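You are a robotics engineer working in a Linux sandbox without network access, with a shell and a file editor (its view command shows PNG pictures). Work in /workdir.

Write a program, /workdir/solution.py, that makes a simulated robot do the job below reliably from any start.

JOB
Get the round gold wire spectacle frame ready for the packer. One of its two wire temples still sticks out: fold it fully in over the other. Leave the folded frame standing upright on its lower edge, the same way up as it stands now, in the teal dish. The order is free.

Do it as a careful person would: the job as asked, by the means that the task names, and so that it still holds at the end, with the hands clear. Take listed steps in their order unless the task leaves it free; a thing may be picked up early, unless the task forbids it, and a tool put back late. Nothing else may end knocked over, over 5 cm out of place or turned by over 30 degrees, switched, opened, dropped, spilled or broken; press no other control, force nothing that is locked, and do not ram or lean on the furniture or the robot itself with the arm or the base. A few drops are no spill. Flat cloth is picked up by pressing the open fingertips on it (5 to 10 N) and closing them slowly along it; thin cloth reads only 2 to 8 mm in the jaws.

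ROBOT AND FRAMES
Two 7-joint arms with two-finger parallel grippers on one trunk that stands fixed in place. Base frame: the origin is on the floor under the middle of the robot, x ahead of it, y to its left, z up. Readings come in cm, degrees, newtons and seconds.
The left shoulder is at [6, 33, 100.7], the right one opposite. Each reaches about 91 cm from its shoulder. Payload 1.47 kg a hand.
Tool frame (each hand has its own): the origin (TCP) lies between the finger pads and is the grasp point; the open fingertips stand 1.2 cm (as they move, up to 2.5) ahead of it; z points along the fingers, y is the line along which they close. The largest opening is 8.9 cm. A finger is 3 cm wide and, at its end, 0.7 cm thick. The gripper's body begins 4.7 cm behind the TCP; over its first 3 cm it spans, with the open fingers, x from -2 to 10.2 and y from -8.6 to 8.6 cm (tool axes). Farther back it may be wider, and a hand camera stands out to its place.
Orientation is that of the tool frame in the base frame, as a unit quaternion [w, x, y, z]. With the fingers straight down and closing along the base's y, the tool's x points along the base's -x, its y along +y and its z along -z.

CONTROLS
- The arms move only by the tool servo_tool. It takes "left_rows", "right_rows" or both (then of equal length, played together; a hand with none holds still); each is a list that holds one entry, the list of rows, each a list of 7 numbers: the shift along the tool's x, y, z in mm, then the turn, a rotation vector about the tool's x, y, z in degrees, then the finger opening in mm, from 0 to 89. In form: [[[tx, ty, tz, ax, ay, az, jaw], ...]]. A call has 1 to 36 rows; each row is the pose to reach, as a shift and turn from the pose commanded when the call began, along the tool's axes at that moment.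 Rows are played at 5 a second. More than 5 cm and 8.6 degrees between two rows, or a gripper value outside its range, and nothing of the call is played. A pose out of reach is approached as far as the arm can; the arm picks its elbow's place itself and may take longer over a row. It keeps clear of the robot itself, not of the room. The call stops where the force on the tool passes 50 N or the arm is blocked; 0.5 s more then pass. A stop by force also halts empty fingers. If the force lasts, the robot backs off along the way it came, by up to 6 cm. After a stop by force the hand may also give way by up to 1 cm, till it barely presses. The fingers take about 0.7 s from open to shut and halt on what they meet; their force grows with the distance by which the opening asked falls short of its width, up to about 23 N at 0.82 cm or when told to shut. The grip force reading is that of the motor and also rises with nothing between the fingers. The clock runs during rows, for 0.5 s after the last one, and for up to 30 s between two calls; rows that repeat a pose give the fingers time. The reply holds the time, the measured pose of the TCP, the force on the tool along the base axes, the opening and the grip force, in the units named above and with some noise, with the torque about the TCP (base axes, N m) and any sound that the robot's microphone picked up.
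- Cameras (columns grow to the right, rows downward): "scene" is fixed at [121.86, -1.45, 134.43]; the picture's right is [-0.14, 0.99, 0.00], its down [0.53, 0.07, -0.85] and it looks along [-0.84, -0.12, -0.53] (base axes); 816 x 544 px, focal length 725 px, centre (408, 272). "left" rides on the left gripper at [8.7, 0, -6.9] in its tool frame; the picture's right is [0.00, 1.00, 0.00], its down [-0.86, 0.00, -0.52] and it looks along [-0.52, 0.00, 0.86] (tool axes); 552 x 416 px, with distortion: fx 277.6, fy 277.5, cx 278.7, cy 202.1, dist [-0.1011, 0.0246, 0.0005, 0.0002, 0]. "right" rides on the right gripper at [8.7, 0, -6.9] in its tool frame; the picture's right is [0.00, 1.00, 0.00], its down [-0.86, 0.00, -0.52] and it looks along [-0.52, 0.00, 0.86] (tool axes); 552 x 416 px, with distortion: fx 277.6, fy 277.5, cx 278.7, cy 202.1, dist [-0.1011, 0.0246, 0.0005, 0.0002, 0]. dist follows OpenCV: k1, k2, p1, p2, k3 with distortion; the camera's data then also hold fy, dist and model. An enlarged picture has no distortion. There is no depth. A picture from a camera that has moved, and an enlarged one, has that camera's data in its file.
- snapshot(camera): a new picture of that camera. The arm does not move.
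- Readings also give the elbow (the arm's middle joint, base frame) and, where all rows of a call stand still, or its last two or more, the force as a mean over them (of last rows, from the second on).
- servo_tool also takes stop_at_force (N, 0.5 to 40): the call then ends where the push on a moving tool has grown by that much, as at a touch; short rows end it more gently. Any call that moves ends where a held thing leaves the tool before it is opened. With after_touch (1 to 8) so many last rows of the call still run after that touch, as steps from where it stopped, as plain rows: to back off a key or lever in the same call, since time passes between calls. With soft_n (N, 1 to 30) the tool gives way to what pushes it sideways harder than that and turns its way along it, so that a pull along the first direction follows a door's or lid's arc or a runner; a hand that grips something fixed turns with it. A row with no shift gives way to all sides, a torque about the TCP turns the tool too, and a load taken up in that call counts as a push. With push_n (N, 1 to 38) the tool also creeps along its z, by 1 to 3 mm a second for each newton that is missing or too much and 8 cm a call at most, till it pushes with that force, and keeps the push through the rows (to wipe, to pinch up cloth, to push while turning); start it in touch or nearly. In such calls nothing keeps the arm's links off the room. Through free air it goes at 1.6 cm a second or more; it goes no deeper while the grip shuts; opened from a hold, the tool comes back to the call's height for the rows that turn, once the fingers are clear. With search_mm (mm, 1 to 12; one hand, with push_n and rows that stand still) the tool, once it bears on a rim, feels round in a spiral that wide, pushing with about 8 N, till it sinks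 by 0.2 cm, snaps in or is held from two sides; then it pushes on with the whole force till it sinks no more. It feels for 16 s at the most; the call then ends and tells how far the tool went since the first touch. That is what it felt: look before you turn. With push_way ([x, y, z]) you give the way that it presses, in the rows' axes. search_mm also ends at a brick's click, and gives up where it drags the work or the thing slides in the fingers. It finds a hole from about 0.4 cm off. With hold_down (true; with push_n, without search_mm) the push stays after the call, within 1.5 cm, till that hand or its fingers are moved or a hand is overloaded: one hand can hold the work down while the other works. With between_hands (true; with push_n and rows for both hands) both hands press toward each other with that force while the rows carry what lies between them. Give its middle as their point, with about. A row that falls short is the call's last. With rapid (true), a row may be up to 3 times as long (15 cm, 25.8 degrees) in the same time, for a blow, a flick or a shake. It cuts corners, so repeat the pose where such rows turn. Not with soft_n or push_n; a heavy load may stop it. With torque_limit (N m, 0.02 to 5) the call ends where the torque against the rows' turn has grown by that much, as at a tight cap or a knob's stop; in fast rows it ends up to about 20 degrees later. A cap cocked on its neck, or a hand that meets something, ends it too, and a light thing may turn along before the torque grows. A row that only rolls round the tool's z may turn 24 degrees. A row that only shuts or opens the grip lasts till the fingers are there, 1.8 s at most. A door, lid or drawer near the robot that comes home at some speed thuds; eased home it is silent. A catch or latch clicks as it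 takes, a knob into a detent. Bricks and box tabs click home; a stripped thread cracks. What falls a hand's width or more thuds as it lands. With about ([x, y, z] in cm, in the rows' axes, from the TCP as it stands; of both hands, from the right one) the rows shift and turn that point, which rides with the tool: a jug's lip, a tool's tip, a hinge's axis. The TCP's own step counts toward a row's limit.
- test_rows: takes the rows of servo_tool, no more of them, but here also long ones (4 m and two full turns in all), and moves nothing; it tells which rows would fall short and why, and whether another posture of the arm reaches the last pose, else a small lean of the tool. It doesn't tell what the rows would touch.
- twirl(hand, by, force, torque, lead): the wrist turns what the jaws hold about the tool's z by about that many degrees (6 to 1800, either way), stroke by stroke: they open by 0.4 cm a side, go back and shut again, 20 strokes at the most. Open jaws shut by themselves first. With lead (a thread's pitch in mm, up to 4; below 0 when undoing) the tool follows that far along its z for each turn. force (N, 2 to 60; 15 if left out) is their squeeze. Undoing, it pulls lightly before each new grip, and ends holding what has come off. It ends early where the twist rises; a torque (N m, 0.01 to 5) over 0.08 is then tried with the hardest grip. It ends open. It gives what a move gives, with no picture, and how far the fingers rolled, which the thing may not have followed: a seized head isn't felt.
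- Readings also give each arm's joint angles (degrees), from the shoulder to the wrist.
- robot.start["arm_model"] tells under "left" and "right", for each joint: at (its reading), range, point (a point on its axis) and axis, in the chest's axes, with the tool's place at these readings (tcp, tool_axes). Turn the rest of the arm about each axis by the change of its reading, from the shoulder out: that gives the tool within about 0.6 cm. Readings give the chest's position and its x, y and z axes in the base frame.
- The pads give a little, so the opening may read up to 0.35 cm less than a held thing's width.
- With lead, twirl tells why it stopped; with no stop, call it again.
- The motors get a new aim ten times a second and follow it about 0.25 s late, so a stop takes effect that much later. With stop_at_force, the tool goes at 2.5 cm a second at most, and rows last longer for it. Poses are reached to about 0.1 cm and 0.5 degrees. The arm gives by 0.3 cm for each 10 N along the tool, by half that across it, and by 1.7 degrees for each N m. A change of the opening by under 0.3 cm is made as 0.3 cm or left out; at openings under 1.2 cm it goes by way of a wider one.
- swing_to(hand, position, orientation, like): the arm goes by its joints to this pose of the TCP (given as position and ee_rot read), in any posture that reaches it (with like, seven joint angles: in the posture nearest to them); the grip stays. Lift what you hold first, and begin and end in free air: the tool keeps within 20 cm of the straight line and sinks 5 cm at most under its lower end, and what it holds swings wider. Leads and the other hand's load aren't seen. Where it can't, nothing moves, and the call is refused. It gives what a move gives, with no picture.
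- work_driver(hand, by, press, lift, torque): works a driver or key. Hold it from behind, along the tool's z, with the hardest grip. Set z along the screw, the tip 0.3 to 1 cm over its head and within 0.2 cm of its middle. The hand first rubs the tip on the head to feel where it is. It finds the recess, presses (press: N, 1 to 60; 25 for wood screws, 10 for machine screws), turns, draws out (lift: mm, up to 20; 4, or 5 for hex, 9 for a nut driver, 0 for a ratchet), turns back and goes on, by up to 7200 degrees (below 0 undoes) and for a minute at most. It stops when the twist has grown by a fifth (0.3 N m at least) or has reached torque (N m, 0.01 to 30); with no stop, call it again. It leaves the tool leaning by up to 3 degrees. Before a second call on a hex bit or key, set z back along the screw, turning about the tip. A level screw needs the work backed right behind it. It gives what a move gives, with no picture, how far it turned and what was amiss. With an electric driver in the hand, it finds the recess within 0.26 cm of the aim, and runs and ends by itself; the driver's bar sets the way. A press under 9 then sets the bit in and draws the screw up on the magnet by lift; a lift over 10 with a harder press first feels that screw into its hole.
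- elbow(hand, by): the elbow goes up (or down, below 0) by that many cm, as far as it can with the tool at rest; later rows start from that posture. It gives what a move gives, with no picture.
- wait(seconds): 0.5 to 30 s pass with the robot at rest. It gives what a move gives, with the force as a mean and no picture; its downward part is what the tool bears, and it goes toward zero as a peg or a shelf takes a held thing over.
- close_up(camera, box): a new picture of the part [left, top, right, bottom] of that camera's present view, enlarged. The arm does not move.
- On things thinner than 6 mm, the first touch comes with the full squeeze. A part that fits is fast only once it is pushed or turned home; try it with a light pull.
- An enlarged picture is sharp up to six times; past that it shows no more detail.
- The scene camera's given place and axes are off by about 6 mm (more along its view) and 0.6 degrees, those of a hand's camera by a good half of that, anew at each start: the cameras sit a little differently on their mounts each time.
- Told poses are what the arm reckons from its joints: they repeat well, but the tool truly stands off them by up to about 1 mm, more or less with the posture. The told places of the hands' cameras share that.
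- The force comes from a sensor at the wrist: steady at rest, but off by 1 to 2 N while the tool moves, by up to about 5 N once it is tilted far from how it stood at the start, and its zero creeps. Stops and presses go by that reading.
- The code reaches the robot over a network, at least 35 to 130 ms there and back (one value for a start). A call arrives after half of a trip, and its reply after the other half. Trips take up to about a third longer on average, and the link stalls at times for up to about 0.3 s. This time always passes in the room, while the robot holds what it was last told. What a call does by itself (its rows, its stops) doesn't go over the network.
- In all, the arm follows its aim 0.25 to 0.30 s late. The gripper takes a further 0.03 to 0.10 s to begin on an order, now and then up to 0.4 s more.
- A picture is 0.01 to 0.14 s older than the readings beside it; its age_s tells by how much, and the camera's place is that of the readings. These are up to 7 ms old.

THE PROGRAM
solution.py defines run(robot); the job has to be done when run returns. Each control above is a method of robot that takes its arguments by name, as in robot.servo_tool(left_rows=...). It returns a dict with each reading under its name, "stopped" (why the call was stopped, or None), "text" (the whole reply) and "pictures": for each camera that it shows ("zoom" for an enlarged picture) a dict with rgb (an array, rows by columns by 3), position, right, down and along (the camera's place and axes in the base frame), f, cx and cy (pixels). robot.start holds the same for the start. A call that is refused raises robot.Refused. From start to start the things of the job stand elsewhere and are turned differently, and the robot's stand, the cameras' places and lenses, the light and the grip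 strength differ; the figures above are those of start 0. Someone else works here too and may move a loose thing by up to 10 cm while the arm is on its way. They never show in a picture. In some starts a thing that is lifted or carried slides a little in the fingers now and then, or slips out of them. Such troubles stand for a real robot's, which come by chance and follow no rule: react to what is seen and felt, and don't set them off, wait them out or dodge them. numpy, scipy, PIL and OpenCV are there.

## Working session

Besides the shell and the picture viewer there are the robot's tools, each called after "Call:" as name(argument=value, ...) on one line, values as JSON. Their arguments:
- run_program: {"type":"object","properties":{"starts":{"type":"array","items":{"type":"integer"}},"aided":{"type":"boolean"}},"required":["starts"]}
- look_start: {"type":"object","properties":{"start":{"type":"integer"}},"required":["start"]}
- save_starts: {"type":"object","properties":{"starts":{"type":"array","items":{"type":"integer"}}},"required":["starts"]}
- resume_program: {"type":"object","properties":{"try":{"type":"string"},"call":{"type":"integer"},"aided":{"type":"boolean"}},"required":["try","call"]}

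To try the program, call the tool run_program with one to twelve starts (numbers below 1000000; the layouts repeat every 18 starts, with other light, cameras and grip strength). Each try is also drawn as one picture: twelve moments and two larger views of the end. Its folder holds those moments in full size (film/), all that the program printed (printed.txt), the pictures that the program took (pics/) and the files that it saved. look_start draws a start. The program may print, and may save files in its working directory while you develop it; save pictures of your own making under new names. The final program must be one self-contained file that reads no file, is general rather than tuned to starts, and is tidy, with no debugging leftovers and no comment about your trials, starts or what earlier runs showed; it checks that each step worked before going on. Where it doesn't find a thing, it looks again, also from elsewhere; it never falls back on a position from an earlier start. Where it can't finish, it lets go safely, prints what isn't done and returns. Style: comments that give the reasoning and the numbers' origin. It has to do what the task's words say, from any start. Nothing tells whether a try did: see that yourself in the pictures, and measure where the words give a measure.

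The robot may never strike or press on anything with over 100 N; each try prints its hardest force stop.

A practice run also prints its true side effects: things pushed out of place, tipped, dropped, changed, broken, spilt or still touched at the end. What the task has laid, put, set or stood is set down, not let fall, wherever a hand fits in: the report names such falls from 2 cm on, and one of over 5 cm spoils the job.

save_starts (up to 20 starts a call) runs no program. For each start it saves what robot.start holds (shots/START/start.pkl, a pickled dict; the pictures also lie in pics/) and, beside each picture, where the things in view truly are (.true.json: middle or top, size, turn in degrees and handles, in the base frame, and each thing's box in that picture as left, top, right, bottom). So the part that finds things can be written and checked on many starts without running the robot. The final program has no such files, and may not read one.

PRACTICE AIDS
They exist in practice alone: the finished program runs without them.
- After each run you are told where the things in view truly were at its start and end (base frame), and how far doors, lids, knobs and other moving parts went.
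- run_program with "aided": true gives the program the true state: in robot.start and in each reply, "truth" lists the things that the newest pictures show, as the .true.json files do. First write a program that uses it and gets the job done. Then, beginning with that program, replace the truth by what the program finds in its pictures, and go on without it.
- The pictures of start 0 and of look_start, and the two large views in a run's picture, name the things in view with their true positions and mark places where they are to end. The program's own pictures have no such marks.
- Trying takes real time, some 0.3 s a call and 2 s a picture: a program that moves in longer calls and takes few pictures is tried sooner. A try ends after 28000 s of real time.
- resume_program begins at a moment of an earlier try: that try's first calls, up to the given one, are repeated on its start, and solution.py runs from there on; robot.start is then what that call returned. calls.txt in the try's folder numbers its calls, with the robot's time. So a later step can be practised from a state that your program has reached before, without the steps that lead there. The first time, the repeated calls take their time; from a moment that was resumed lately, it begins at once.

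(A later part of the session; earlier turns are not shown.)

```bash
cd /workdir; cat src/c_vision.py
```

```text
# ---------------------------------------------------------------------------------------- pictures

class View:
    """A picture with its camera, and the colours that matter in it."""

    def __init__(self, camera, picture):
        self.camera = camera
        self.eye = np.array(picture["position"], float)
        self.axes = np.column_stack([picture["right"], picture["down"], picture["along"]])
        self.focal = picture["f"]
        self.centre = np.array([picture["cx"], picture["cy"]])
        self.barrel = picture.get("dist", np.zeros(2))[:2]
        self.size = np.array(picture["rgb"].shape[1::-1])
        red, green, blue = cv2.split(cv2.GaussianBlur(picture["rgb"].astype(np.float32), (0, 0), 0.8))
        # Ratios of colours hardly change with light or shadow. Green over red is 0.26 or more on
        # the bench and in the dish, 0.11 at most on the floor and on black and grey things. Blue
        # over green is 0.1 higher in the dish than on the bench, whatever the camera's cast.
        greenish = (green - red) / (green + red + 10) > 0.18
        bluish = (blue - green) / (blue + green + 10)
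        bench_blue = np.percentile(bluish[greenish], 20) if greenish.any() else 0
        self.teal = greenish & (bluish > bench_blue + 0.06)
        self.green = greenish & ~self.teal
        # Red over blue is about 0.25 on the wire, 0 on grey and below 0 on the bench and the dish.
        self.warmth = (red - blue) / (red + green + blue + 20)

    def stretch(self, flat):
        square = np.sum(flat ** 2, -1, keepdims=True)
        return 1 + self.barrel[0] * square + self.barrel[1] * square ** 2

    def pixels(self, points):
        local = (points - self.eye) @ self.axes
        flat = local[..., :2] / np.maximum(local[..., 2:], 0.1)
        return self.centre + self.focal * flat * self.stretch(flat)

    def flat(self, pixels):
        """Where pixels lie on the undistorted picture plane 1 cm before the camera."""
        flat = seen = (pixels - self.centre) / self.focal
        for _ in range(6):
            flat = seen / self.stretch(flat)
        return flat

    def rays(self, pixels):
        return self.flat(pixels) @ self.axes[:, :2].T + self.axes[:, 2]

    def pixels_per_cm(self, point):
        return self.focal / max((point - self.eye) @ self.axes[:, 2], 1)

    def sample(self, image, points, outside=0):
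        """The image's values where these points appear."""
        pixels = self.pixels(points)
        inside = np.all((pixels >= 0) & (pixels < self.size), -1)
        column, row = np.moveaxis(np.clip(pixels, 0, self.size - 1).astype(int), -1, 0)
        return np.where(inside, image[row, column], outside)

    def ridges(self, width):
        """How much warmer each pixel is than its surroundings, for streaks under `width` pixels.
        Broad yellow things (pads, tape, buttons) and their fringes count for nothing."""
        broad = cv2.morphologyEx(self.warmth, cv2.MORPH_OPEN, disc(width))
        return np.where(cv2.dilate(broad, disc(width)) < 0.15, self.warmth - broad, 0)


def disc(width):
    return cv2.getStructuringElement(cv2.MORPH_ELLIPSE, (int(width) | 1,) * 2)


def grown(mask, width):
    return cv2.dilate(mask.astype(np.uint8), disc(width)) > 0


def pixels_of(mask, most=400):
    pixels = np.argwhere(mask)[:, ::-1] + 0.5
    return pixels[::len(pixels) // most + 1]


def meeting_point(eyes, rays):
    """The point nearest to several lines of sight, and by how much they miss it on average."""
    across = np.array([np.eye(3) - np.outer(ray, ray) for ray in unit(rays)])
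    point = np.linalg.lstsq(across.sum(0), np.einsum("nij,nj->i", across, eyes), rcond=None)[0]
    return point, np.linalg.norm(np.einsum("nij,nj->ni", across, point - eyes), axis=1).mean()


# ---------------------------------------------------------------------------------------- the dish

DISH_HALF, DISH_CORNER, DISH_HEIGHT, DISH_FLOOR = np.array([9.0, 10.0]), 1.5, 2.2, 0.3


def outside_dish(dish, points):
    """How far points lie outside the dish's outline, seen from above (below 0: inside)."""
    beyond = np.abs(carried(inverse(dish), points)[..., :2]) - DISH_HALF + DISH_CORNER
    return np.linalg.norm(np.maximum(beyond, 0), axis=-1) + np.minimum(beyond.max(-1), 0) - DISH_CORNER


def find_dish(views, top=None):
    """The pose of the middle of the dish's underside, or None. Two views also tell the height of
    the bench's top; where that is given, one is enough.

    Wherever teal borders on bench green, the line of sight just grazes the dish."""
    eyes, middles, edges = [], [], []
    for view in views:
        patches, _ = ndimage.label(ndimage.binary_opening(view.teal, disc(5)))
        areas = np.bincount(patches.ravel())[1:]
        if areas.size and areas.max() > 600:
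            patch = ndimage.binary_fill_holes(patches == areas.argmax() + 1)
            border = patch & grown(~patch, 3) & grown(ndimage.binary_opening(view.green, disc(5)), 5)
            if border.sum() > 40:
                eyes.append(view.eye)
                middles.append(view.rays(pixels_of(patch).mean(0)))
                edges.append(view.rays(pixels_of(border, 150)))
    if len(eyes) < (2 if top is None else 1):
        return None

    def pose(guess):
        return shift([*guess[:2], guess[2] if top is None else top]) @ turn(guess[3] * Z)

    def misses(guess):
        dish = pose(guess)
        heights = dish[2, 3] + np.linspace(0, DISH_HEIGHT, 5)[:, None, None]
        return np.concatenate([outside_dish(dish, eye + rays * (heights - eye[2]) / rays[:, 2:]).min(0)
                               for eye, rays in zip(eyes, edges)])

    if top is None:
        place = meeting_point(np.array(eyes), middles)[0] - DISH_HEIGHT / 2 * Z
    else:
        place = np.mean([eye + ray * (top - eye[2]) / ray[2] for eye, ray in zip(eyes, middles)], 0)
    best = min((optimize.least_squares(misses, [*place, yaw], loss="cauchy", f_scale=0.5)
                for yaw in (0, 45, 90, 135)), key=lambda fit: fit.cost)
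    return pose(best.x) if np.median(np.abs(best.fun)) < 0.8 else None


# --------------------------------------------------------------------------------------- the bench

class Bench:
    """A map of how high things stand on the bench. Space counts as free only where a camera has
    seen the bench's green through it, or before the bench's front edge."""

    CELL = 0.5
    CORNER = np.array([20.0, -85.0])        # the map covers all that the arms reach
    SHAPE = (180, 340)
    CARVED = 10.0                           # what is not seen to be lower may be of any height

    def __init__(self, views, dish):
        self.top = dish[2, 3]
        cells = self.CORNER + self.CELL * (np.moveaxis(np.indices(self.SHAPE), 0, -1) + 0.5)
        self.cells = np.dstack([cells, np.full(self.SHAPE, self.top)])
        height = np.full(self.SHAPE, np.inf)
        for view in views:
            if view.camera != "scene":      # its place is told too roughly for this
                free = self.free_pixels(view)
                for level in np.arange(self.CARVED, -0.5, -1.0):
                    height[view.sample(free, self.cells + level * Z, False) & (height > level)] = level
        self.edge = self.front_edge(height == 0)
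        height[self.behind_edge(self.cells) < 0] = -np.inf
        # The outer 2 cm of what hides the bench are taken to be no higher than that either.
        height[np.isposinf(height) & grown(height <= self.CARVED, 9)] = self.CARVED
        self.without_dish = height
        self.put_dish(dish)

    def behind_edge(self, points):
        return points[..., 0] - np.polyval(self.edge, points[..., 1])

    def top_under(self, frame):
        """The height of the bench's top by the frame that rests on it. This is surer than by the
        dish, and errs as the grasp does, so that a lift counted from it comes out right."""
        points = carried(frame.pose, wire_points(frame.angle))
        points = points[self.behind_edge(points) > 1.5]
        feet = points[:, 2] - WIRE_RADIUS - DISH_FLOOR * (outside_dish(self.dish, points) < 0)
        return np.clip(feet.min(), self.top - 1.8, self.top + 1.8) if feet.size else self.top

    def forget(self, frame):
        """Take what the frame itself has left in the map out of it."""
        footprint = cKDTree(carried(frame.pose, np.concatenate([wire_points(frame.angle), LENSES]))[:, :2])
        near = np.isfinite(footprint.query(self.cells[..., :2], distance_upper_bound=1.3)[0])
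        self.without_dish[near] = np.minimum(self.without_dish[near], 0)
        self.put_dish(self.dish)

    def put_dish(self, dish):
        outside = outside_dish(dish, self.cells)
        self.dish = dish
        self.height = np.select([outside < -1, outside < 0.7], [DISH_FLOOR, DISH_HEIGHT], self.without_dish)

    @staticmethod
    def free_pixels(view):
        """Bench and dish, with the gaps that the frame's own wire and lenses leave closed."""
        free = ndimage.binary_opening(view.green | view.teal, disc(3))
        wire = grown(view.ridges(5) > 0.05, 5) & grown(free, 5)
        gaps, _ = ndimage.label(~(free | wire))
        return (np.bincount(gaps.ravel()) < 250)[gaps] | (gaps == 0)

    def front_edge(self, bare):
        """The straight line x(y) along the bare cells that lie nearest to the robot."""
        bare = ndimage.binary_opening(bare, disc(7))
        seen = np.flatnonzero(bare.any(0))
        if not seen.size:
            raise Setback("the bench's top is not in view")
        x, y = self.cells[bare.argmax(0)[seen], seen, :2].T
        return optimize.least_squares(lambda line: np.polyval(line, y) + self.CELL / 2 - x,
                                      [0, np.percentile(x, 25)], loss="cauchy", f_scale=0.3).x

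    def around(self, points, margin):
        """The heights, over the bench's top, under each point and `margin` to all sides of it."""
        points = points[..., None, :] + margin * np.array([[0, 0, 0], X, -X, Y, -Y])
        index = np.clip((points[..., :2] - self.CORNER) / self.CELL, 0, np.subtract(self.SHAPE, 1))
        return self.height[tuple(np.moveaxis(index.astype(int), -1, 0))]

    def headroom(self, points, margin):
        """How far the lowest of these points stays above whatever lies within `margin` of it."""
        return (points[..., 2] - self.top - self.around(points, margin).max(-1)).min(-1)

    def is_bare(self, points, margin):
        return np.all(np.abs(self.around(points, margin)) < 0.1, (-2, -1))


# -------------------------------------------------------------------------------- finding the frame

def likely_places(views, bench, count=3):
    """The places on the bench where most views show thin warm streaks, best first."""
    cells = bench.cells + MIDDLE
    maps = []
    for view in views:
        ridges = view.ridges(view.pixels_per_cm(bench.dish[:3, 3]) + 4)
        on_bench = cv2.blur((view.green | view.teal).astype(np.float32), (15, 15)) > 0.3
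        streaks = view.sample((ridges > 0.03) & (view.warmth > 0) & on_bench, cells)
        maps.append(np.sqrt(ndimage.gaussian_filter(streaks.astype(float), 5 / bench.CELL)))
    evidence = np.sum(maps, 0) - 0.7 * np.max(maps, 0)      # one view alone proves little
    evidence[(bench.behind_edge(cells) > 38) | ~grown(bench.height <= DISH_HEIGHT, 9)] = 0    # out of reach
    places = []
    while len(places) < count and evidence.max() > 0.02:
        places.append(cells[np.unravel_index(evidence.argmax(), evidence.shape)])
        evidence[np.linalg.norm(cells - places[-1], axis=-1) < 14] = 0
    return places


class WireView:
    """The gold wire in an enlarged picture of the surroundings of a place."""

    def __init__(self, view, place):
        self.view = view
        self.scale = view.pixels_per_cm(place)
        gold = (view.ridges(0.9 * self.scale) > 0.09) & (view.warmth > 0.03)
        gold = ndimage.binary_opening(gold, np.ones((2, 2)))
        self.wire = view.flat(pixels_of(gold))
        self.length = gold.sum() / self.scale ** 2 / 0.25       # the wire is about 0.25 cm thick
        self.distance = cv2.distanceTransform((~gold).astype(np.uint8), cv2.DIST_L2, 3) / self.scale


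# The told places and axes of the cameras are off by this much, in cm and degrees, by the task.
CAMERA_ERROR = {"left": (0.3, 0.35), "right": (0.3, 0.35), "scene": (0.6, 0.6)}


class Fit:
    """The frame's pose and its temple's angle, fitted to the wire in several pictures. Each
    camera's small mounting error is fitted along with them, or carried on from an earlier fit."""

    def __init__(self, sights, frame, earlier=None):
        self.sights, self.frame = sights, frame
        if earlier:
            self.expected = earlier.errors
            self.firmness = inverse(inverse(earlier.normal)[7:, 7:])
        else:
            spread = np.array([[place] * 3 + [np.radians(aim)] * 3 for place, aim in CAMERA_ERROR.values()])
            self.expected, self.firmness = np.zeros_like(spread), np.diag(spread.ravel() ** -2)
        self.errors, self.normal = self.expected.copy(), None

    def local(self, sight, points):
        """Points in the axes of the camera as it really sits."""
        error = self.errors[list(CAMERA_ERROR).index(sight.view.camera)]
        local = (points - sight.view.eye) @ sight.view.axes
        return local - error[:3] - np.cross(error[3:], local)

    def gaps(self, sight, points):
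        """How far from the nearest gold each point appears."""
        view = sight.view
        return view.sample(sight.distance, view.eye + self.local(sight, points) @ view.axes.T, 9.0)

    def choose_angle(self):
        angles = np.arange(SHUT, OPEN + 1, 2.0)
        temples = carried(self.frame.pose, np.array([temple_points(angle) for angle in angles]))
        cost = sum(np.minimum(self.gaps(sight, temples), 0.5).mean(1) for sight in self.sights)
        self.frame = self.frame._replace(angle=angles[cost.argmin()])

    def matches(self, sight, points):
        """For each gold pixel, the nearest of the points and how far off that appears."""
        local = self.local(sight, points)
        distance, nearest = cKDTree(local[:, :2] / local[:, 2:]).query(sight.wire)
        return nearest, distance * local[nearest, 2], local[nearest]

    def improve(self, reach):
        """One Gauss-Newton step that draws the model onto the gold within about `reach` of it."""
        pose, angle = self.frame
        points = carried(pose, wire_points(angle))
        tangents = np.concatenate([RIGID_TANGENTS, np.gradient(temple_points(angle), axis=0)])
        swing = np.cross(points - carried(pose, HINGE), pose[:3, 2])
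        swing[:len(RIGID)] = 0
        # Unknowns: the frame's shift, its turn, the temple's angle, then the cameras' errors. The
        # first seven are only damped, to keep a step short where the pictures say nothing.
        normal = linalg.block_diag(np.diag([1] * 3 + [30] * 4), self.firmness)
        pull = np.concatenate([np.zeros(7), self.firmness @ (self.expected - self.errors).ravel()])
        for sight in self.sights:
            view = sight.view
            nearest, distance, local = self.matches(sight, points)
            # Only a miss across the wire counts: along the normal of the plane through eye and wire.
            across = unit(np.cross(local, tangents[nearest] @ pose[:3, :3].T @ view.axes) + 1e-9)
            miss = np.sum((sight.wire * local[:, 2:] - local[:, :2]) * across[:, :2], 1)
            outside = across @ view.axes.T
            slope = np.zeros((len(miss), len(pull)))
            slope[:, :3] = outside
            slope[:, 3:6] = np.cross(points[nearest] - pose[:3, 3], outside)
            slope[:, 6] = np.sum(swing[nearest] * outside, 1)
            first = 7 + 6 * list(CAMERA_ERROR).index(view.camera)
            slope[:, first:first + 6] = -np.hstack([across, np.cross(local, across)])
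            # A picture counts as some 20 readings good to 0.1 cm, as its pixels err together.
            weight = 20 / 0.1 ** 2 / max(len(miss), 100) / (1 + (distance / reach) ** 4) ** 2
            normal += slope.T * weight @ slope
            pull += slope.T * weight @ miss
        step = np.linalg.solve(normal, pull)
        self.normal = normal
        self.errors += step[7:].reshape(-1, 6)
        self.frame = Frame(moved_to(turn(np.degrees(step[3:6])) @ pose, pose[:3, 3] + step[:3]),
                           np.clip(angle + np.degrees(step[6]), 0, OPEN + 10))

    def settle(self):
        for reach in (1.2, 0.8, 0.5, 0.3):
            self.choose_angle()
            for _ in range(3):
                self.improve(reach)
        for _ in range(4):
            self.improve(0.2)
        return self

    def agreement(self, sight):
        """The share of the model that lies on gold, and the share of the gold near the frame that
        the model explains."""
        points = carried(self.frame.pose, wire_points(self.frame.angle))
        distance = self.matches(sight, points)[1]
        return (np.mean(self.gaps(sight, points) < 0.12),
                np.sum(distance < 0.25) / max(np.sum(distance < 6), 20))

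    def score(self):
        return np.mean([np.prod(self.agreement(sight)) for sight in self.sights])

    def agrees(self, sight, least):
        return np.all(np.greater(self.agreement(sight), least))

    def is_good(self, least=(0.6, 0.7)):
        return sum(self.agrees(sight, least) for sight in self.sights) > 1


def search_frame(sights, place):
    """The best fit over all the ways in which the frame can stand or lie near a place."""
    outline = RIGID[::4] - MIDDLE
    turns = [turn(yaw * Z) @ turn(roll * X) for yaw, roll in product(range(0, 360, 12), range(0, 360, 30))]
    shapes = place + carried(np.array(turns), outline)
    slides = np.array(list(product(np.arange(-8, 8.1, 0.5), repeat=2)))
    costs, rays = [], []
    for sight in sights:
        # Slide each shape over the picture to where it lies best on the gold.
        view, pad = sight.view, int(9 * sight.scale)
        gaps = np.pad(np.minimum(sight.distance, 0.8), pad, constant_values=0.8)
        stride = [1, gaps.shape[1]]
        offsets = np.round(slides * sight.scale).astype(int) @ stride
        indices = (np.clip(view.pixels(shapes), 0, view.size - 1).astype(int) + pad) @ stride
        cost = np.array([gaps.ravel()[offsets[:, None] + index].mean(1) for index in indices])
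        costs.append(cost.min(1))
        rays.append(view.rays(view.pixels(place) + slides[cost.argmin(1)] * sight.scale))
    eyes = np.array([sight.view.eye for sight in sights])
    middles, misses = zip(*(meeting_point(eyes, each) for each in np.stack(rays, 1)))
    ranking = np.argsort(np.mean(costs, 0) + 0.03 * np.minimum(misses, 2))
    return max((Fit(sights, Frame(shift(middles[i]) @ turns[i] @ shift(-MIDDLE), OPEN)).settle()
                for i in ranking[:16]), key=Fit.score)
```

```bash
cd /workdir; cat src/d_arms.py src/e_plan.py
```

```text
# -------------------------------------------------------------------------------------------- arms

SHOULDER = {"left": np.array([6, 33, 100.7]), "right": np.array([6, -33, 100.7])}
OUTWARD = {"left": 1, "right": -1}
OTHER = {"left": "right", "right": "left"}
FINGERS_DOWN = np.diag([-1.0, 1, -1, 1])
CAMERA_ON_TOOL = pose_at([8.7, 0, -6.9], [-0.518, 0, 0.855], Y)
TIP = 2.5               # nearly shut fingertips stand this far ahead of the TCP
FINGER_HALF = 1.5       # half a finger's width
WIDE = 89               # the largest opening

# Longest row, in cm and degrees. Rows play at 5 a second and may be 5 cm and 8.6 degrees at most.
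BRISK, STEADY, CREEP = (4.0, 7.5), (1.2, 4.0), (0.12, 1.0)


def hand_points(opening):
    """Points along the hand's edges in the tool's axes: fingers, knuckles, body with wrist, the
    box on its back and the camera. Sizes are from the task and from pictures of the hand."""
    inner = opening / 20
    edges = [[(1.5, inner, TIP), (1.5, inner + 0.7, TIP), (1.5, inner + 1.5, 0.9), (1.5, inner + 1.5, -2),
              (2, inner + 4.2, -4.7), (2, inner + 4.2, -7)],
             [(0, inner, TIP), (0, inner + 0.7, TIP)],
             [(3.5, 0, -5), (3.5, 5, -5), (3.5, 5, -17), (5, 5, -22), (5, 5, -30)]]
    points = [polyline(edge, 1.5) * [x, y, 1] for edge in edges for x, y in product((1, -1), repeat=2)]
    for y in (1.8, -1.8):
        points.append(polyline([(-6, y, -9), (-6, y, -14)], 2.5))
        points.append(polyline([(7, y, -6), (12, y, -6), (12, y, -11.5)], 2.5))
    return np.concatenate(points)


def wrist_of(tools):
    return tools[..., :3, 3] - 24.7 * tools[..., :3, 2]


def posture(side, tools):
    """How far the arm is stretched (64.9 cm at most) and about how far its last joint is rolled
    (175 degrees at most) at these tool poses. From the robot's arm model: the last joint's axis
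    leaves the wrist 24.7 cm behind the TCP, and passes the wrist's centre at 7.6 cm."""
    def dot(a, b):
        return np.sum(a * b, -1, keepdims=True)

    along, across = tools[..., :3, 2], tools[..., :3, 0]
    reach = wrist_of(tools) - SHOULDER[side]
    stretch = np.linalg.norm(reach - 7.6 * unit(reach - dot(reach, along) * along), axis=-1)
    # Unrolled, the camera sits on the side away from the shoulder, and leans as the tool does.
    away = unit(reach * [1, 1, 0])
    away = away - dot(away, along) / (1.001 - along[..., 2:]) * (along - Z)
    roll = np.arctan2(dot(np.cross(away, across), along), dot(away, across))
    return stretch, np.degrees(roll[..., 0])


def effort(side, tools):
    """A cost that grows towards the arm's limits, and is infinite close to them."""
    stretch, roll = posture(side, tools)
    cost = (np.maximum(stretch - 55, 0) / 3) ** 2 + (np.maximum(np.abs(roll) - 80, 0) / 25) ** 2
    return np.where((stretch < 63) & (np.abs(roll) < 140), cost, np.inf)


def yaw_and_lean(tool):
    """Split a tool's orientation into a turn about the vertical and a lean from fingers-down."""
    upright = tool @ FINGERS_DOWN
    *_, z, w = Rotation.from_matrix(upright[:3, :3]).as_quat()
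    yaw = 2 * np.degrees(np.arctan2(z, w))
    return yaw, turn_of(turn(-yaw * Z) @ upright)


def between(side, start, goal, pace, about=np.zeros(3), roll=0.0):
    """Tool poses from start to goal that take the tool's point `about` in a straight line. The
    hand turns the way round that keeps its last joint, now near `roll`, from its stops."""
    (yaw, lean), (end_yaw, end_lean) = yaw_and_lean(start), yaw_and_lean(goal)
    roll += wrap(posture(side, start)[1] - roll)
    swing = wrap(end_yaw - yaw)
    swing -= 360 * round((posture(side, goal)[1] - roll + swing) / 360)
    first, last = carried(start, about)[0], carried(goal, about)[0]
    angle = abs(swing) + np.linalg.norm(end_lean - lean)
    count = int(max(np.linalg.norm(last - first) / pace[0], angle / pace[1])) + 1
    t = np.arange(1, count + 1)[:, None] / count
    return (shift(first + t * (last - first)) @ turn((yaw + t * swing) * Z)
            @ turn(lean + t * (end_lean - lean)) @ FINGERS_DOWN @ shift(-about))


def through(side, stops, pace, about=np.zeros(3)):
    return np.concatenate([between(side, a, b, pace, about) for a, b in zip(stops, stops[1:])])


def looking(eye, target, top_towards):
    """The tool pose that puts the hand's camera at `eye` and aims it at `target`."""
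    along = np.subtract(target, eye)
    return pose_at(eye, along, np.cross(along, top_towards)) @ inverse(CAMERA_ON_TOOL)


class Rig:
    """The robot, with its latest readings."""

    def __init__(self, robot):
        self.robot, self.readings = robot, robot.start
        self.opening = {side: min(WIDE, 10 * self.width(side)) for side in SHOULDER}

    def tool(self, side):
        w, x, y, z = self.readings[side + "_ee_rot"]
        pose = shift(self.readings[side + "_position"])
        pose[:3, :3] = Rotation.from_quat([x, y, z, w]).as_matrix()
        return pose

    def width(self, side):
        return self.readings[side + "_grip_width"]

    def holds(self, side):
        """Shut on nothing, the jaws read 0; on a bare lens, 0.3 cm."""
        return self.opening[side] == 0 and self.width(side) > 0.12

    def is_twisted(self, side):
        """Whether the wrist has passed its stretched position on the wrong side. Its two rolling
        joints are then half a turn off, and soon at their stops."""
        return abs(self.readings[side + "_joint angles"][4]) > 100

    def way_to(self, side, goal, pace):
        roll = -OUTWARD[side] * self.readings[side + "_joint angles"][6]
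        return between(side, self.tool(side), goal, pace, roll=roll)

    def rows(self, side, poses):
        steps = inverse(self.tool(side)) @ poses
        rows = np.column_stack([10 * steps[:, :3, 3], turn_of(steps), np.full(len(steps), self.opening[side])])
        return {side + "_rows": [rows.tolist()]}

    def reaches(self, side, poses):
        """Whether the robot itself expects the arm to get through these poses from where it is."""
        some = poses[np.unique(np.linspace(0, len(poses) - 1, 36).astype(int))]
        try:
            return "fall short" not in self.robot.test_rows(**self.rows(side, some))["text"]
        except self.robot.Refused:      # too long a way to be tested in one piece
            return True

    def play(self, side, poses, **options):
        """Move through poses. Returns why the move was stopped, or None."""
        for first in range(0, len(poses), 34):
            part = poses[first:first + 34]
            # The last pose is repeated, so that the arm has caught up when it is read.
            self.readings = self.robot.servo_tool(**self.rows(side, np.concatenate([part, part[-1:]])), **options)
            if self.readings["stopped"]:
                return self.readings["stopped"]
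        return None

    def follow(self, side, poses, **options):
        """Move through poses, where nothing should be in the way."""
        stopped = self.play(side, poses, **options)
        if stopped or not is_near(self.tool(side), poses[-1]):
            raise Setback(f"the {side} hand did not arrive: {stopped or 'out of reach'}")

    def go(self, side, goal, pace, **options):
        self.follow(side, self.way_to(side, goal, pace), **options)

    def swing(self, side, goal):
        """Go by the joints, into the usual posture: elbow up and wrist untwisted."""
        x, y, _ = wrist_of(goal) - SHOULDER[side]
        first, last = -OUTWARD[side] * np.array([np.degrees(np.arctan2(y, x)), posture(side, goal)[1]])
        self.readings = self.robot.swing_to(
            hand=side, position=goal[:3, 3].tolist(), like=[float(first), 0, 0, 110, 0, 50, float(last)],
            orientation=np.roll(Rotation.from_matrix(goal[:3, :3]).as_quat(), 1).tolist())

    def feel(self, side, poses):
        """Creep through poses until something resists. Returns whether it did."""
        return bool(self.play(side, poses, stop_at_force=2.5))

    def move_jaws(self, side, openings):
        """Returns why the move was stopped, or None."""
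        self.opening[side] = float(openings[-1])
        rows = [[0] * 6 + [float(opening)] for opening in [*openings, openings[-1]]]
        self.readings = self.robot.servo_tool(**{side + "_rows": [rows]})
        return self.readings["stopped"]

    def picture(self, camera):
        return View(camera, self.robot.snapshot(camera=camera)["pictures"][camera])

    def sights(self, views, place, radius):
        """The wire within `radius` of a place, enlarged, from those cameras that show some of it.
        The cameras must still stand as they did for the views."""
        sights = []
        for view in views:
            middle, half = view.pixels(place), radius * view.pixels_per_cm(place)
            low, high = np.maximum(middle - half, 0), np.minimum(middle + half, view.size)
            if np.all(high - low > 0.6 * np.minimum(half, view.size)):
                reply = self.robot.close_up(camera=view.camera, box=[int(edge) for edge in (*low, *high)])
                sights.append(WireView(View(view.camera, reply["pictures"]["zoom"]), place))
        return [sight for sight in sights if sight.length > 10]


# ---------------------------------------------------------------------------------------- planning

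APPROACH = 7.0          # a grasp is approached, and left, from this far back along the fingers
HOVER = 0.4             # the frame is held this far over the bench while it is folded
# Ways to carry, tried in turn: height over the bench and sideways margin. At the first, a frame that
# sags in the fingers still clears the dish's rim, and one that slips out has not far to fall. The
# last clears all that is mapped.
CARRIES = ((4.0, 1.0), (4.0, 0.2), (10.5, 0.2))
# How the folding hand may be set: its lean away from the holding one, and its camera's side.
PUSHES = ((20, 1), (30, 1), (37, 1), (42, -1))

# Where the frame's wire may come to lie while it is folded.
SWEPT = np.concatenate([RIGID[::12]] + [temple_points(angle)[::-9] for angle in range(10, 101, 15)])
RIM_OPENING = 58        # a rim is 4.4 cm high; this leaves 0.7 cm to spare on each side

# `tool` is the tool's pose in the frame's axes; `pushes` are those that the grasp leaves room for.
Grasp = namedtuple("Grasp", "side tool opening cost pushes")
# At the last of the stops the frame is folded, or passed on to the `taker` grasp, or just set down.
Plan = namedtuple("Plan", "grasp stops folds taker", defaults=(False, None))


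def pushing(push, angles):
    """Tool poses in the frame's axes whose shut fingertips stand behind the temple at these
    angles, 5.3 cm from the hinge, with their leading corner 0.9 cm below the wire."""
    lean, flip = push
    sin, cos = np.sin(np.radians(lean)), np.cos(np.radians(lean))
    back = sin * X + cos * Z
    swung = turn(-np.asarray(angles, float)[:, None] * Z)
    out, behind = -swung[:, :3, 0], swung[:, :3, 1]
    stand_off = FINGER_HALF / cos * np.abs(behind[:, :1]) + 1.1 * np.abs(behind[:, 1:2])
    depth = (0.9 + FINGER_HALF * sin) / cos
    places = HINGE + 5.3 * out + stand_off * behind + (TIP - depth) * back
    return shift(places) @ pose_at([0, 0, 0], -back, flip * X)


def leaves_room(tool, push):
    """Whether the two hands stay 2 cm apart, at every height, at the end of the fold."""
    holder, pusher = carried(tool, hand_points(10)), carried(pushing(push, [SHUT])[0], hand_points(0))
    apart = pusher[:, None] - holder
    return apart[np.abs(apart[..., 2]) < 1.5, 0].min() > 2


def lens_grasps(angle):
    """The ways to pinch a lens by its faces from the frame's upper side."""
    wire = wire_points(angle)
    for lens, tilt, flip, depth in product((-1, 1), range(-45, 46, 10), (1, -1), (1.6, 1.1)):
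        # A positive tilt puts the wrist outwards. On the folded side the fingers sit 0.5 cm
        # outwards, where the bent end of the other temple comes to lie below them.
        back = np.array([lens * np.sin(np.radians(tilt)), 0, np.cos(np.radians(tilt))])
        tip = LENS * [lens, 1, 1] - (0.5 * X if lens < 0 else 0) + (2.1 - depth) * back
        tool = pose_at(tip + TIP * back, -back, flip * X)
        local = carried(inverse(tool), wire)
        pinched = (np.abs(local[:, 0]) < FINGER_HALF + 0.3) & (local[:, 2] < TIP + 0.3)
        low, high = local[pinched, 1].min(), local[pinched, 1].max()
        if high - low > 3:              # the open temple runs through the fingers' way
            continue
        tool = tool @ shift((low + high) / 2 * Y)
        # Lens and folded temple together give the pads the firmest seat; the temple that moves is
        # better left unsqueezed.
        cost = (tilt / 35) ** 4 + (lens > 0) + 3 * (depth < 1.5) + 5 * pinched[len(RIGID):].any()
        pushes = [push for push in PUSHES if lens < 0 and tilt > 0 and depth > 1.5 and leaves_room(tool, push)]
        for side in SHOULDER:
            yield Grasp(side, tool, 10 * (high - low) + 22, cost, pushes)


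def rim_grasps(frame, bench):
    """The ways to span one rim of a lying frame from above, stopping just short of what it lies on."""
    temple = cKDTree(carried(frame.pose, temple_points(frame.angle)))
    # A lean lengthens the reach, but leaves only the fingertips' lower corners for the rim: the
    # hand moves aside till their slanting ends pass it 0.15 cm above those corners.
    leans = ((0, 0), (10, 0.65), (-10, -0.65), (20, 1.1), (-20, -1.1))
    for lens, flip, (lean, aside) in product(carried(frame.pose, LENSES), (1, -1), leans):
        floor = bench.top + bench.around(lens, 0)[0]
        tip = pose_at([*lens[:2], max(floor + 0.6, lens[2] - 0.5)], -Z, flip * frame.pose[:3, 0])
        tool = tip @ turn(lean * Y) @ shift(aside * X - TIP * Z)
        hand = carried(tool, hand_points(RIM_OPENING))
        # Lying on its face, an open frame has its temple up among the hand's parts.
        if temple.query(hand[hand[:, 2] > tool[2, 3]])[0].min() > 2:
            # The higher lens lets the fingertips get farther past its rim.
            cost = (lean / 7) ** 2 + 3 * max(floor + 1 - lens[2], 0)
            for side in SHOULDER:
                yield Grasp(side, inverse(frame.pose) @ tool, RIM_OPENING, cost, [])


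def backed_off(tool):
    return tool @ shift(-APPROACH * Z)


def levelled(pose):
    """The upright pose with the same heading and the same middle."""
    return shift(carried(pose, MIDDLE)[0]) @ turn(heading_of(pose) * Z) @ shift(-MIDDLE)


def arms_apart(side, tools, other_tools):
    """A cost that keeps two arms at work on the frame from crossing: each wrist to its own side."""
    apart = OUTWARD[side] * (wrist_of(tools) - wrist_of(other_tools))[:, 1]
    return np.where(apart > 16, np.maximum(28 - apart, 0) / 5, np.inf)


def pivot(grasp):
    """The frame's middle in the tool's axes."""
    return carried(inverse(grasp.tool), MIDDLE)[0]


class Planner:
    """Chooses a grasp, a spot to take the frame to and a way there. A cost says how strained the
    arms would be, and is infinite for what is out of reach or would touch something."""

    def __init__(self, bench, setbacks):
        self.bench = bench
        # Each setback adds chance to the choice, to keep the next attempt from repeating it.
        self.random, self.chance = np.random.default_rng(setbacks), 0.5 + min(setbacks, 5)

    def hand_is_clear(self, tools, opening, margin=0.6):
        points = carried(tools, hand_points(opening))
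        # Instruments overhang the back of the bench, higher up than the map reaches.
        overhang = (points[..., 2] > self.bench.top + 20) & (self.bench.behind_edge(points) > 31)
        return (self.bench.headroom(points, margin) > 0.4) & ~overhang.any(-1)

    def passes_over(self, tools):
        """Whether an open hand gets through these poses, higher than the frame stands."""
        points = carried(tools, hand_points(WIDE))
        low = (points[..., 2] < self.bench.top + 5) & (self.bench.behind_edge(points) > 0)
        return self.hand_is_clear(tools, WIDE).all() and not low.any()

    def hand_cost(self, side, ways, opening, so_far=0):
        """The cost of each of several ways for a hand, added to its cost so far. A way that is only
        just clear costs extra, since neither the map nor the frame's place is exact."""
        costs = so_far + effort(side, ways).max(1)
        for margin, price in ((0.6, np.inf), (1.7, 3)):
            within = np.isfinite(costs)
            costs[within] += np.where(self.hand_is_clear(ways[within], opening, margin).all(1), 0, price)
        return costs

    def holding_cost(self, grasp, spots):
        """The cost of going in to this grasp, or out of it, with the frame at each of the spots."""
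        ways = spots[:, None] @ grasp.tool @ shift(-np.linspace(0, APPROACH, 4)[:, None] * Z)
        return self.hand_cost(grasp.side, ways, grasp.opening)

    def push_costs(self, grasp, spots):
        """For each of a grasp's pushes, the other hand's cost of folding at each of the spots."""
        costs = []
        for push in grasp.pushes:
            sweep = pushing(push, np.arange(0, OPEN + 16, 15))
            ways = shift(HOVER * Z) @ spots[:, None] @ np.concatenate([sweep, backed_off(sweep[[0, -1]])])
            cost = arms_apart(grasp.side, spots @ grasp.tool, ways[:, 0]) + push[0] / 20 - 1
            costs.append(self.hand_cost(OTHER[grasp.side], ways, 0, cost))
        return np.array(costs)

    def dish_spots(self):
        """Upright poses of the folded frame near the middle of the dish, and their costs."""
        dish = moved_to(self.bench.dish, [*self.bench.dish[:2, 3], self.bench.top])
        offsets, yaws = [0 * X, X, -X, Y, -Y], np.arange(0, 360, 10)
        spots = np.array([dish @ shift(1.5 * offset + DISH_FLOOR * Z) @ turn(yaw * Z) @ shift(-0.5 * Y)
                          for offset, yaw in product(offsets, yaws)])
        inside = outside_dish(dish, carried(spots, wire_points(SHUT))).max(-1) < -1.6
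        return spots[inside], np.repeat([0, 1.5, 1.5, 1.5, 1.5], len(yaws))[inside]

    def bench_spots(self, frame):
        """Upright poses with bare bench under the frame and its temple's sweep, and the costs of
        the way there. The frame's own place is among them if it qualifies."""
        bench = self.bench
        places = [[np.polyval(bench.edge, y) + depth, y, bench.top]
                  for depth, y in product(range(5, 24, 3), range(-36, 37, 3))]
        spots = (shift(places)[:, None] @ turn(np.arange(0, 360, 15)[:, None] * Z)).reshape(-1, 4, 4)
        here = levelled(frame.pose)
        spots = np.concatenate([spots, [moved_to(here, [*here[:2, 3], bench.top])]])
        spots = spots[bench.is_bare(carried(spots, SWEPT), 1.5)]
        distance = np.linalg.norm(spots[:, :2, 3] - here[:2, 3], axis=1)
        turned = np.abs(wrap(heading_of(spots) - heading_of(here)))
        return spots, distance / 15 + turned / 90 + (distance + turned > 0.1)

    def raised(self, poses, angle, height):
        """The frame's poses moved up or down till its lowest point is so high over the bench."""
        lowest = carried(poses, wire_points(angle)[::3])[..., 2].min(-1)
        return shift((self.bench.top + height + WIRE_RADIUS - lowest)[..., None] * Z) @ poses

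    def route(self, frame, grasp, spot, carry):
        """The stops, as frame poses, of a clear way for the held frame to just over a spot, or
        None. It is lifted as it is and tilted as at the spot, then turned on the way there, which
        may be a detour; failing that, it is also tilted on the way."""
        height, margin = carry
        if np.allclose(spot[:2], levelled(frame.pose)[:2], atol=0.02) and tilt_of(frame.pose) < 8:
            return [frame.pose]
        lifted, over = self.raised(np.array([frame.pose, spot]), frame.angle, height)
        tilted = turn((heading_of(lifted) - heading_of(over)) * Z) @ over
        tilted = shift((carried(lifted, MIDDLE) - carried(tilted, MIDDLE))[0] * [1, 1, 0]) @ tilted
        way = over[:3, 3] - tilted[:3, 3]
        for vias in ([tilted], [tilted, shift(way) @ tilted], [tilted, shift(way * Y) @ tilted],
                     [tilted, shift(-way * X) @ over], []):
            stops = [lifted, *vias, over]
            tools = through(grasp.side, np.array(stops) @ grasp.tool, (2.0, 8.0), pivot(grasp))
            wire = carried(tools @ inverse(grasp.tool), wire_points(frame.angle)[::3])
            if (np.isfinite(effort(grasp.side, tools)).all() and self.bench.headroom(wire, margin).min() > 0.3
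                    and self.hand_is_clear(tools, grasp.opening - 18, margin).all()):
                return [frame.pose] + stops
        return None

    def ranked(self, frame, options):
        """Plans, best first, from options: a plan without its stops, spots, and their costs."""
        candidates = []
        for plan, spots, costs in options:
            costs = costs + self.chance * (self.random.random() + self.random.random(len(costs))) / 2
            # Near neighbours tend to fail alike, so the list thins out as it goes down.
            order = costs.argsort()[[rank for rank in (0, 1, 2, 4, 7, 12, 20, 32, 50) if rank < len(costs)]]
            candidates += [(costs[i], plan, spots[i]) for i in order if np.isfinite(costs[i])]
        candidates.sort(key=lambda candidate: candidate[0])
        for carry, (_, plan, spot) in product(CARRIES, candidates[:120]):
            stops = self.route(frame, plan.grasp, spot, carry)
            if stops:
                yield plan._replace(stops=np.array(stops))

    def into_dish(self, frame, grasp):
        spots, costs = self.dish_spots()
        turned = np.abs(wrap(heading_of(spots) - heading_of(frame.pose)))
        return Plan(grasp, None), spots, grasp.cost + costs + turned / 90 + self.holding_cost(grasp, spots)

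    def onto_bench(self, frame, grasp):
        spots, costs = self.bench_spots(frame)
        return Plan(grasp, None), spots, costs + self.holding_cost(grasp, spots)

    def handovers(self, frame):
        """Plans for a frame that lies flat, where no finger fits under a lens. One hand takes it by
        a rim and tips it half way up; the other pinches the free lens and tips it the rest."""
        spots, way_costs = self.bench_spots(frame)
        # Raising one end of the frame lets both hands lean towards the robot.
        tips = turn([0 * Y, 25 * Y, -25 * Y]) @ turn(np.copysign(45, frame.pose[2, 1]) * X)
        tipped = (spots[:, None] @ shift(MIDDLE) @ tips @ shift(-MIDDLE)).reshape(-1, 4, 4)
        tipped, way_costs = self.raised(tipped, frame.angle, 2.0), np.add.outer(way_costs, [0, 1, 1]).ravel()
        # The taking hand leans outwards by some 15 degrees, away from the other.
        takers = [(taker, taker.cost + self.holding_cost(taker, tipped)) for taker in lens_grasps(frame.angle)
                  if 0.2 < -np.sign(taker.tool[0, 3]) * taker.tool[0, 2] < 0.3]
        options = []
        for giver in rim_grasps(frame, self.bench):
            # The map's margins around the dish's thin wall would rule out most frames that lie inside
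            # it. The fingers feel their way in, so they may come 1 cm nearer at a price.
            roomy, tight = (self.holding_cost(giver._replace(opening=RIM_OPENING - less), frame.pose[None])[0]
                            for less in (0, 20))
            cost = giver.cost + min(roomy, tight + 3)
            if np.isfinite(cost):
                costs = cost + way_costs + self.holding_cost(giver, tipped)
                options += [(Plan(giver, None, taker=taker), tipped,
                             costs + taking + arms_apart(giver.side, tipped @ giver.tool, tipped @ taker.tool))
                            for taker, taking in takers
                            if taker.side != giver.side and taker.tool[0, 3] * giver.tool[0, 3] < 0]
        return self.ranked(frame, options)

    def plans(self, frame, folded):
        """Plans for a frame that is not held. With one grasp the job may be finished: a folded frame
        goes into the dish, an open one first to a spot where the other hand folds it. Failing
        that, it is set down on a spot where such a grasp can be taken."""
        spots, way_costs = self.bench_spots(frame)
        dish_spots, dish_costs = self.dish_spots()
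        options, takes, onward = [], [], np.full(len(spots), np.inf)
        for grasp in lens_grasps(frame.angle):
            take = grasp._replace(cost=grasp.cost + self.holding_cost(grasp, frame.pose[None])[0])
            can_take, can_finish = np.isfinite(take.cost), folded or grasp.pushes
            if not (can_take or can_finish):
                continue
            holding = self.holding_cost(grasp, spots)
            if can_take:
                takes.append((take, holding))
            if can_finish:
                rest = holding + np.min(dish_costs + self.holding_cost(grasp, dish_spots))
                if not folded:
                    within = np.isfinite(rest)
                    rest[within] += self.push_costs(grasp, spots[within]).min(0)
                onward = np.minimum(onward, grasp.cost + rest)
                if can_take:
                    options.append(self.into_dish(frame, take) if folded
                                   else (Plan(take, None, folds=True), spots, take.cost + way_costs + rest))
        # Setting the frame down and taking it anew costs as much as a rather strained reach.
        onward = np.where(way_costs > 0.5, way_costs + onward + 4, np.inf)
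        return self.ranked(frame, options + [(Plan(take, None), spots, take.cost + holding + onward)
                                             for take, holding in takes])
```

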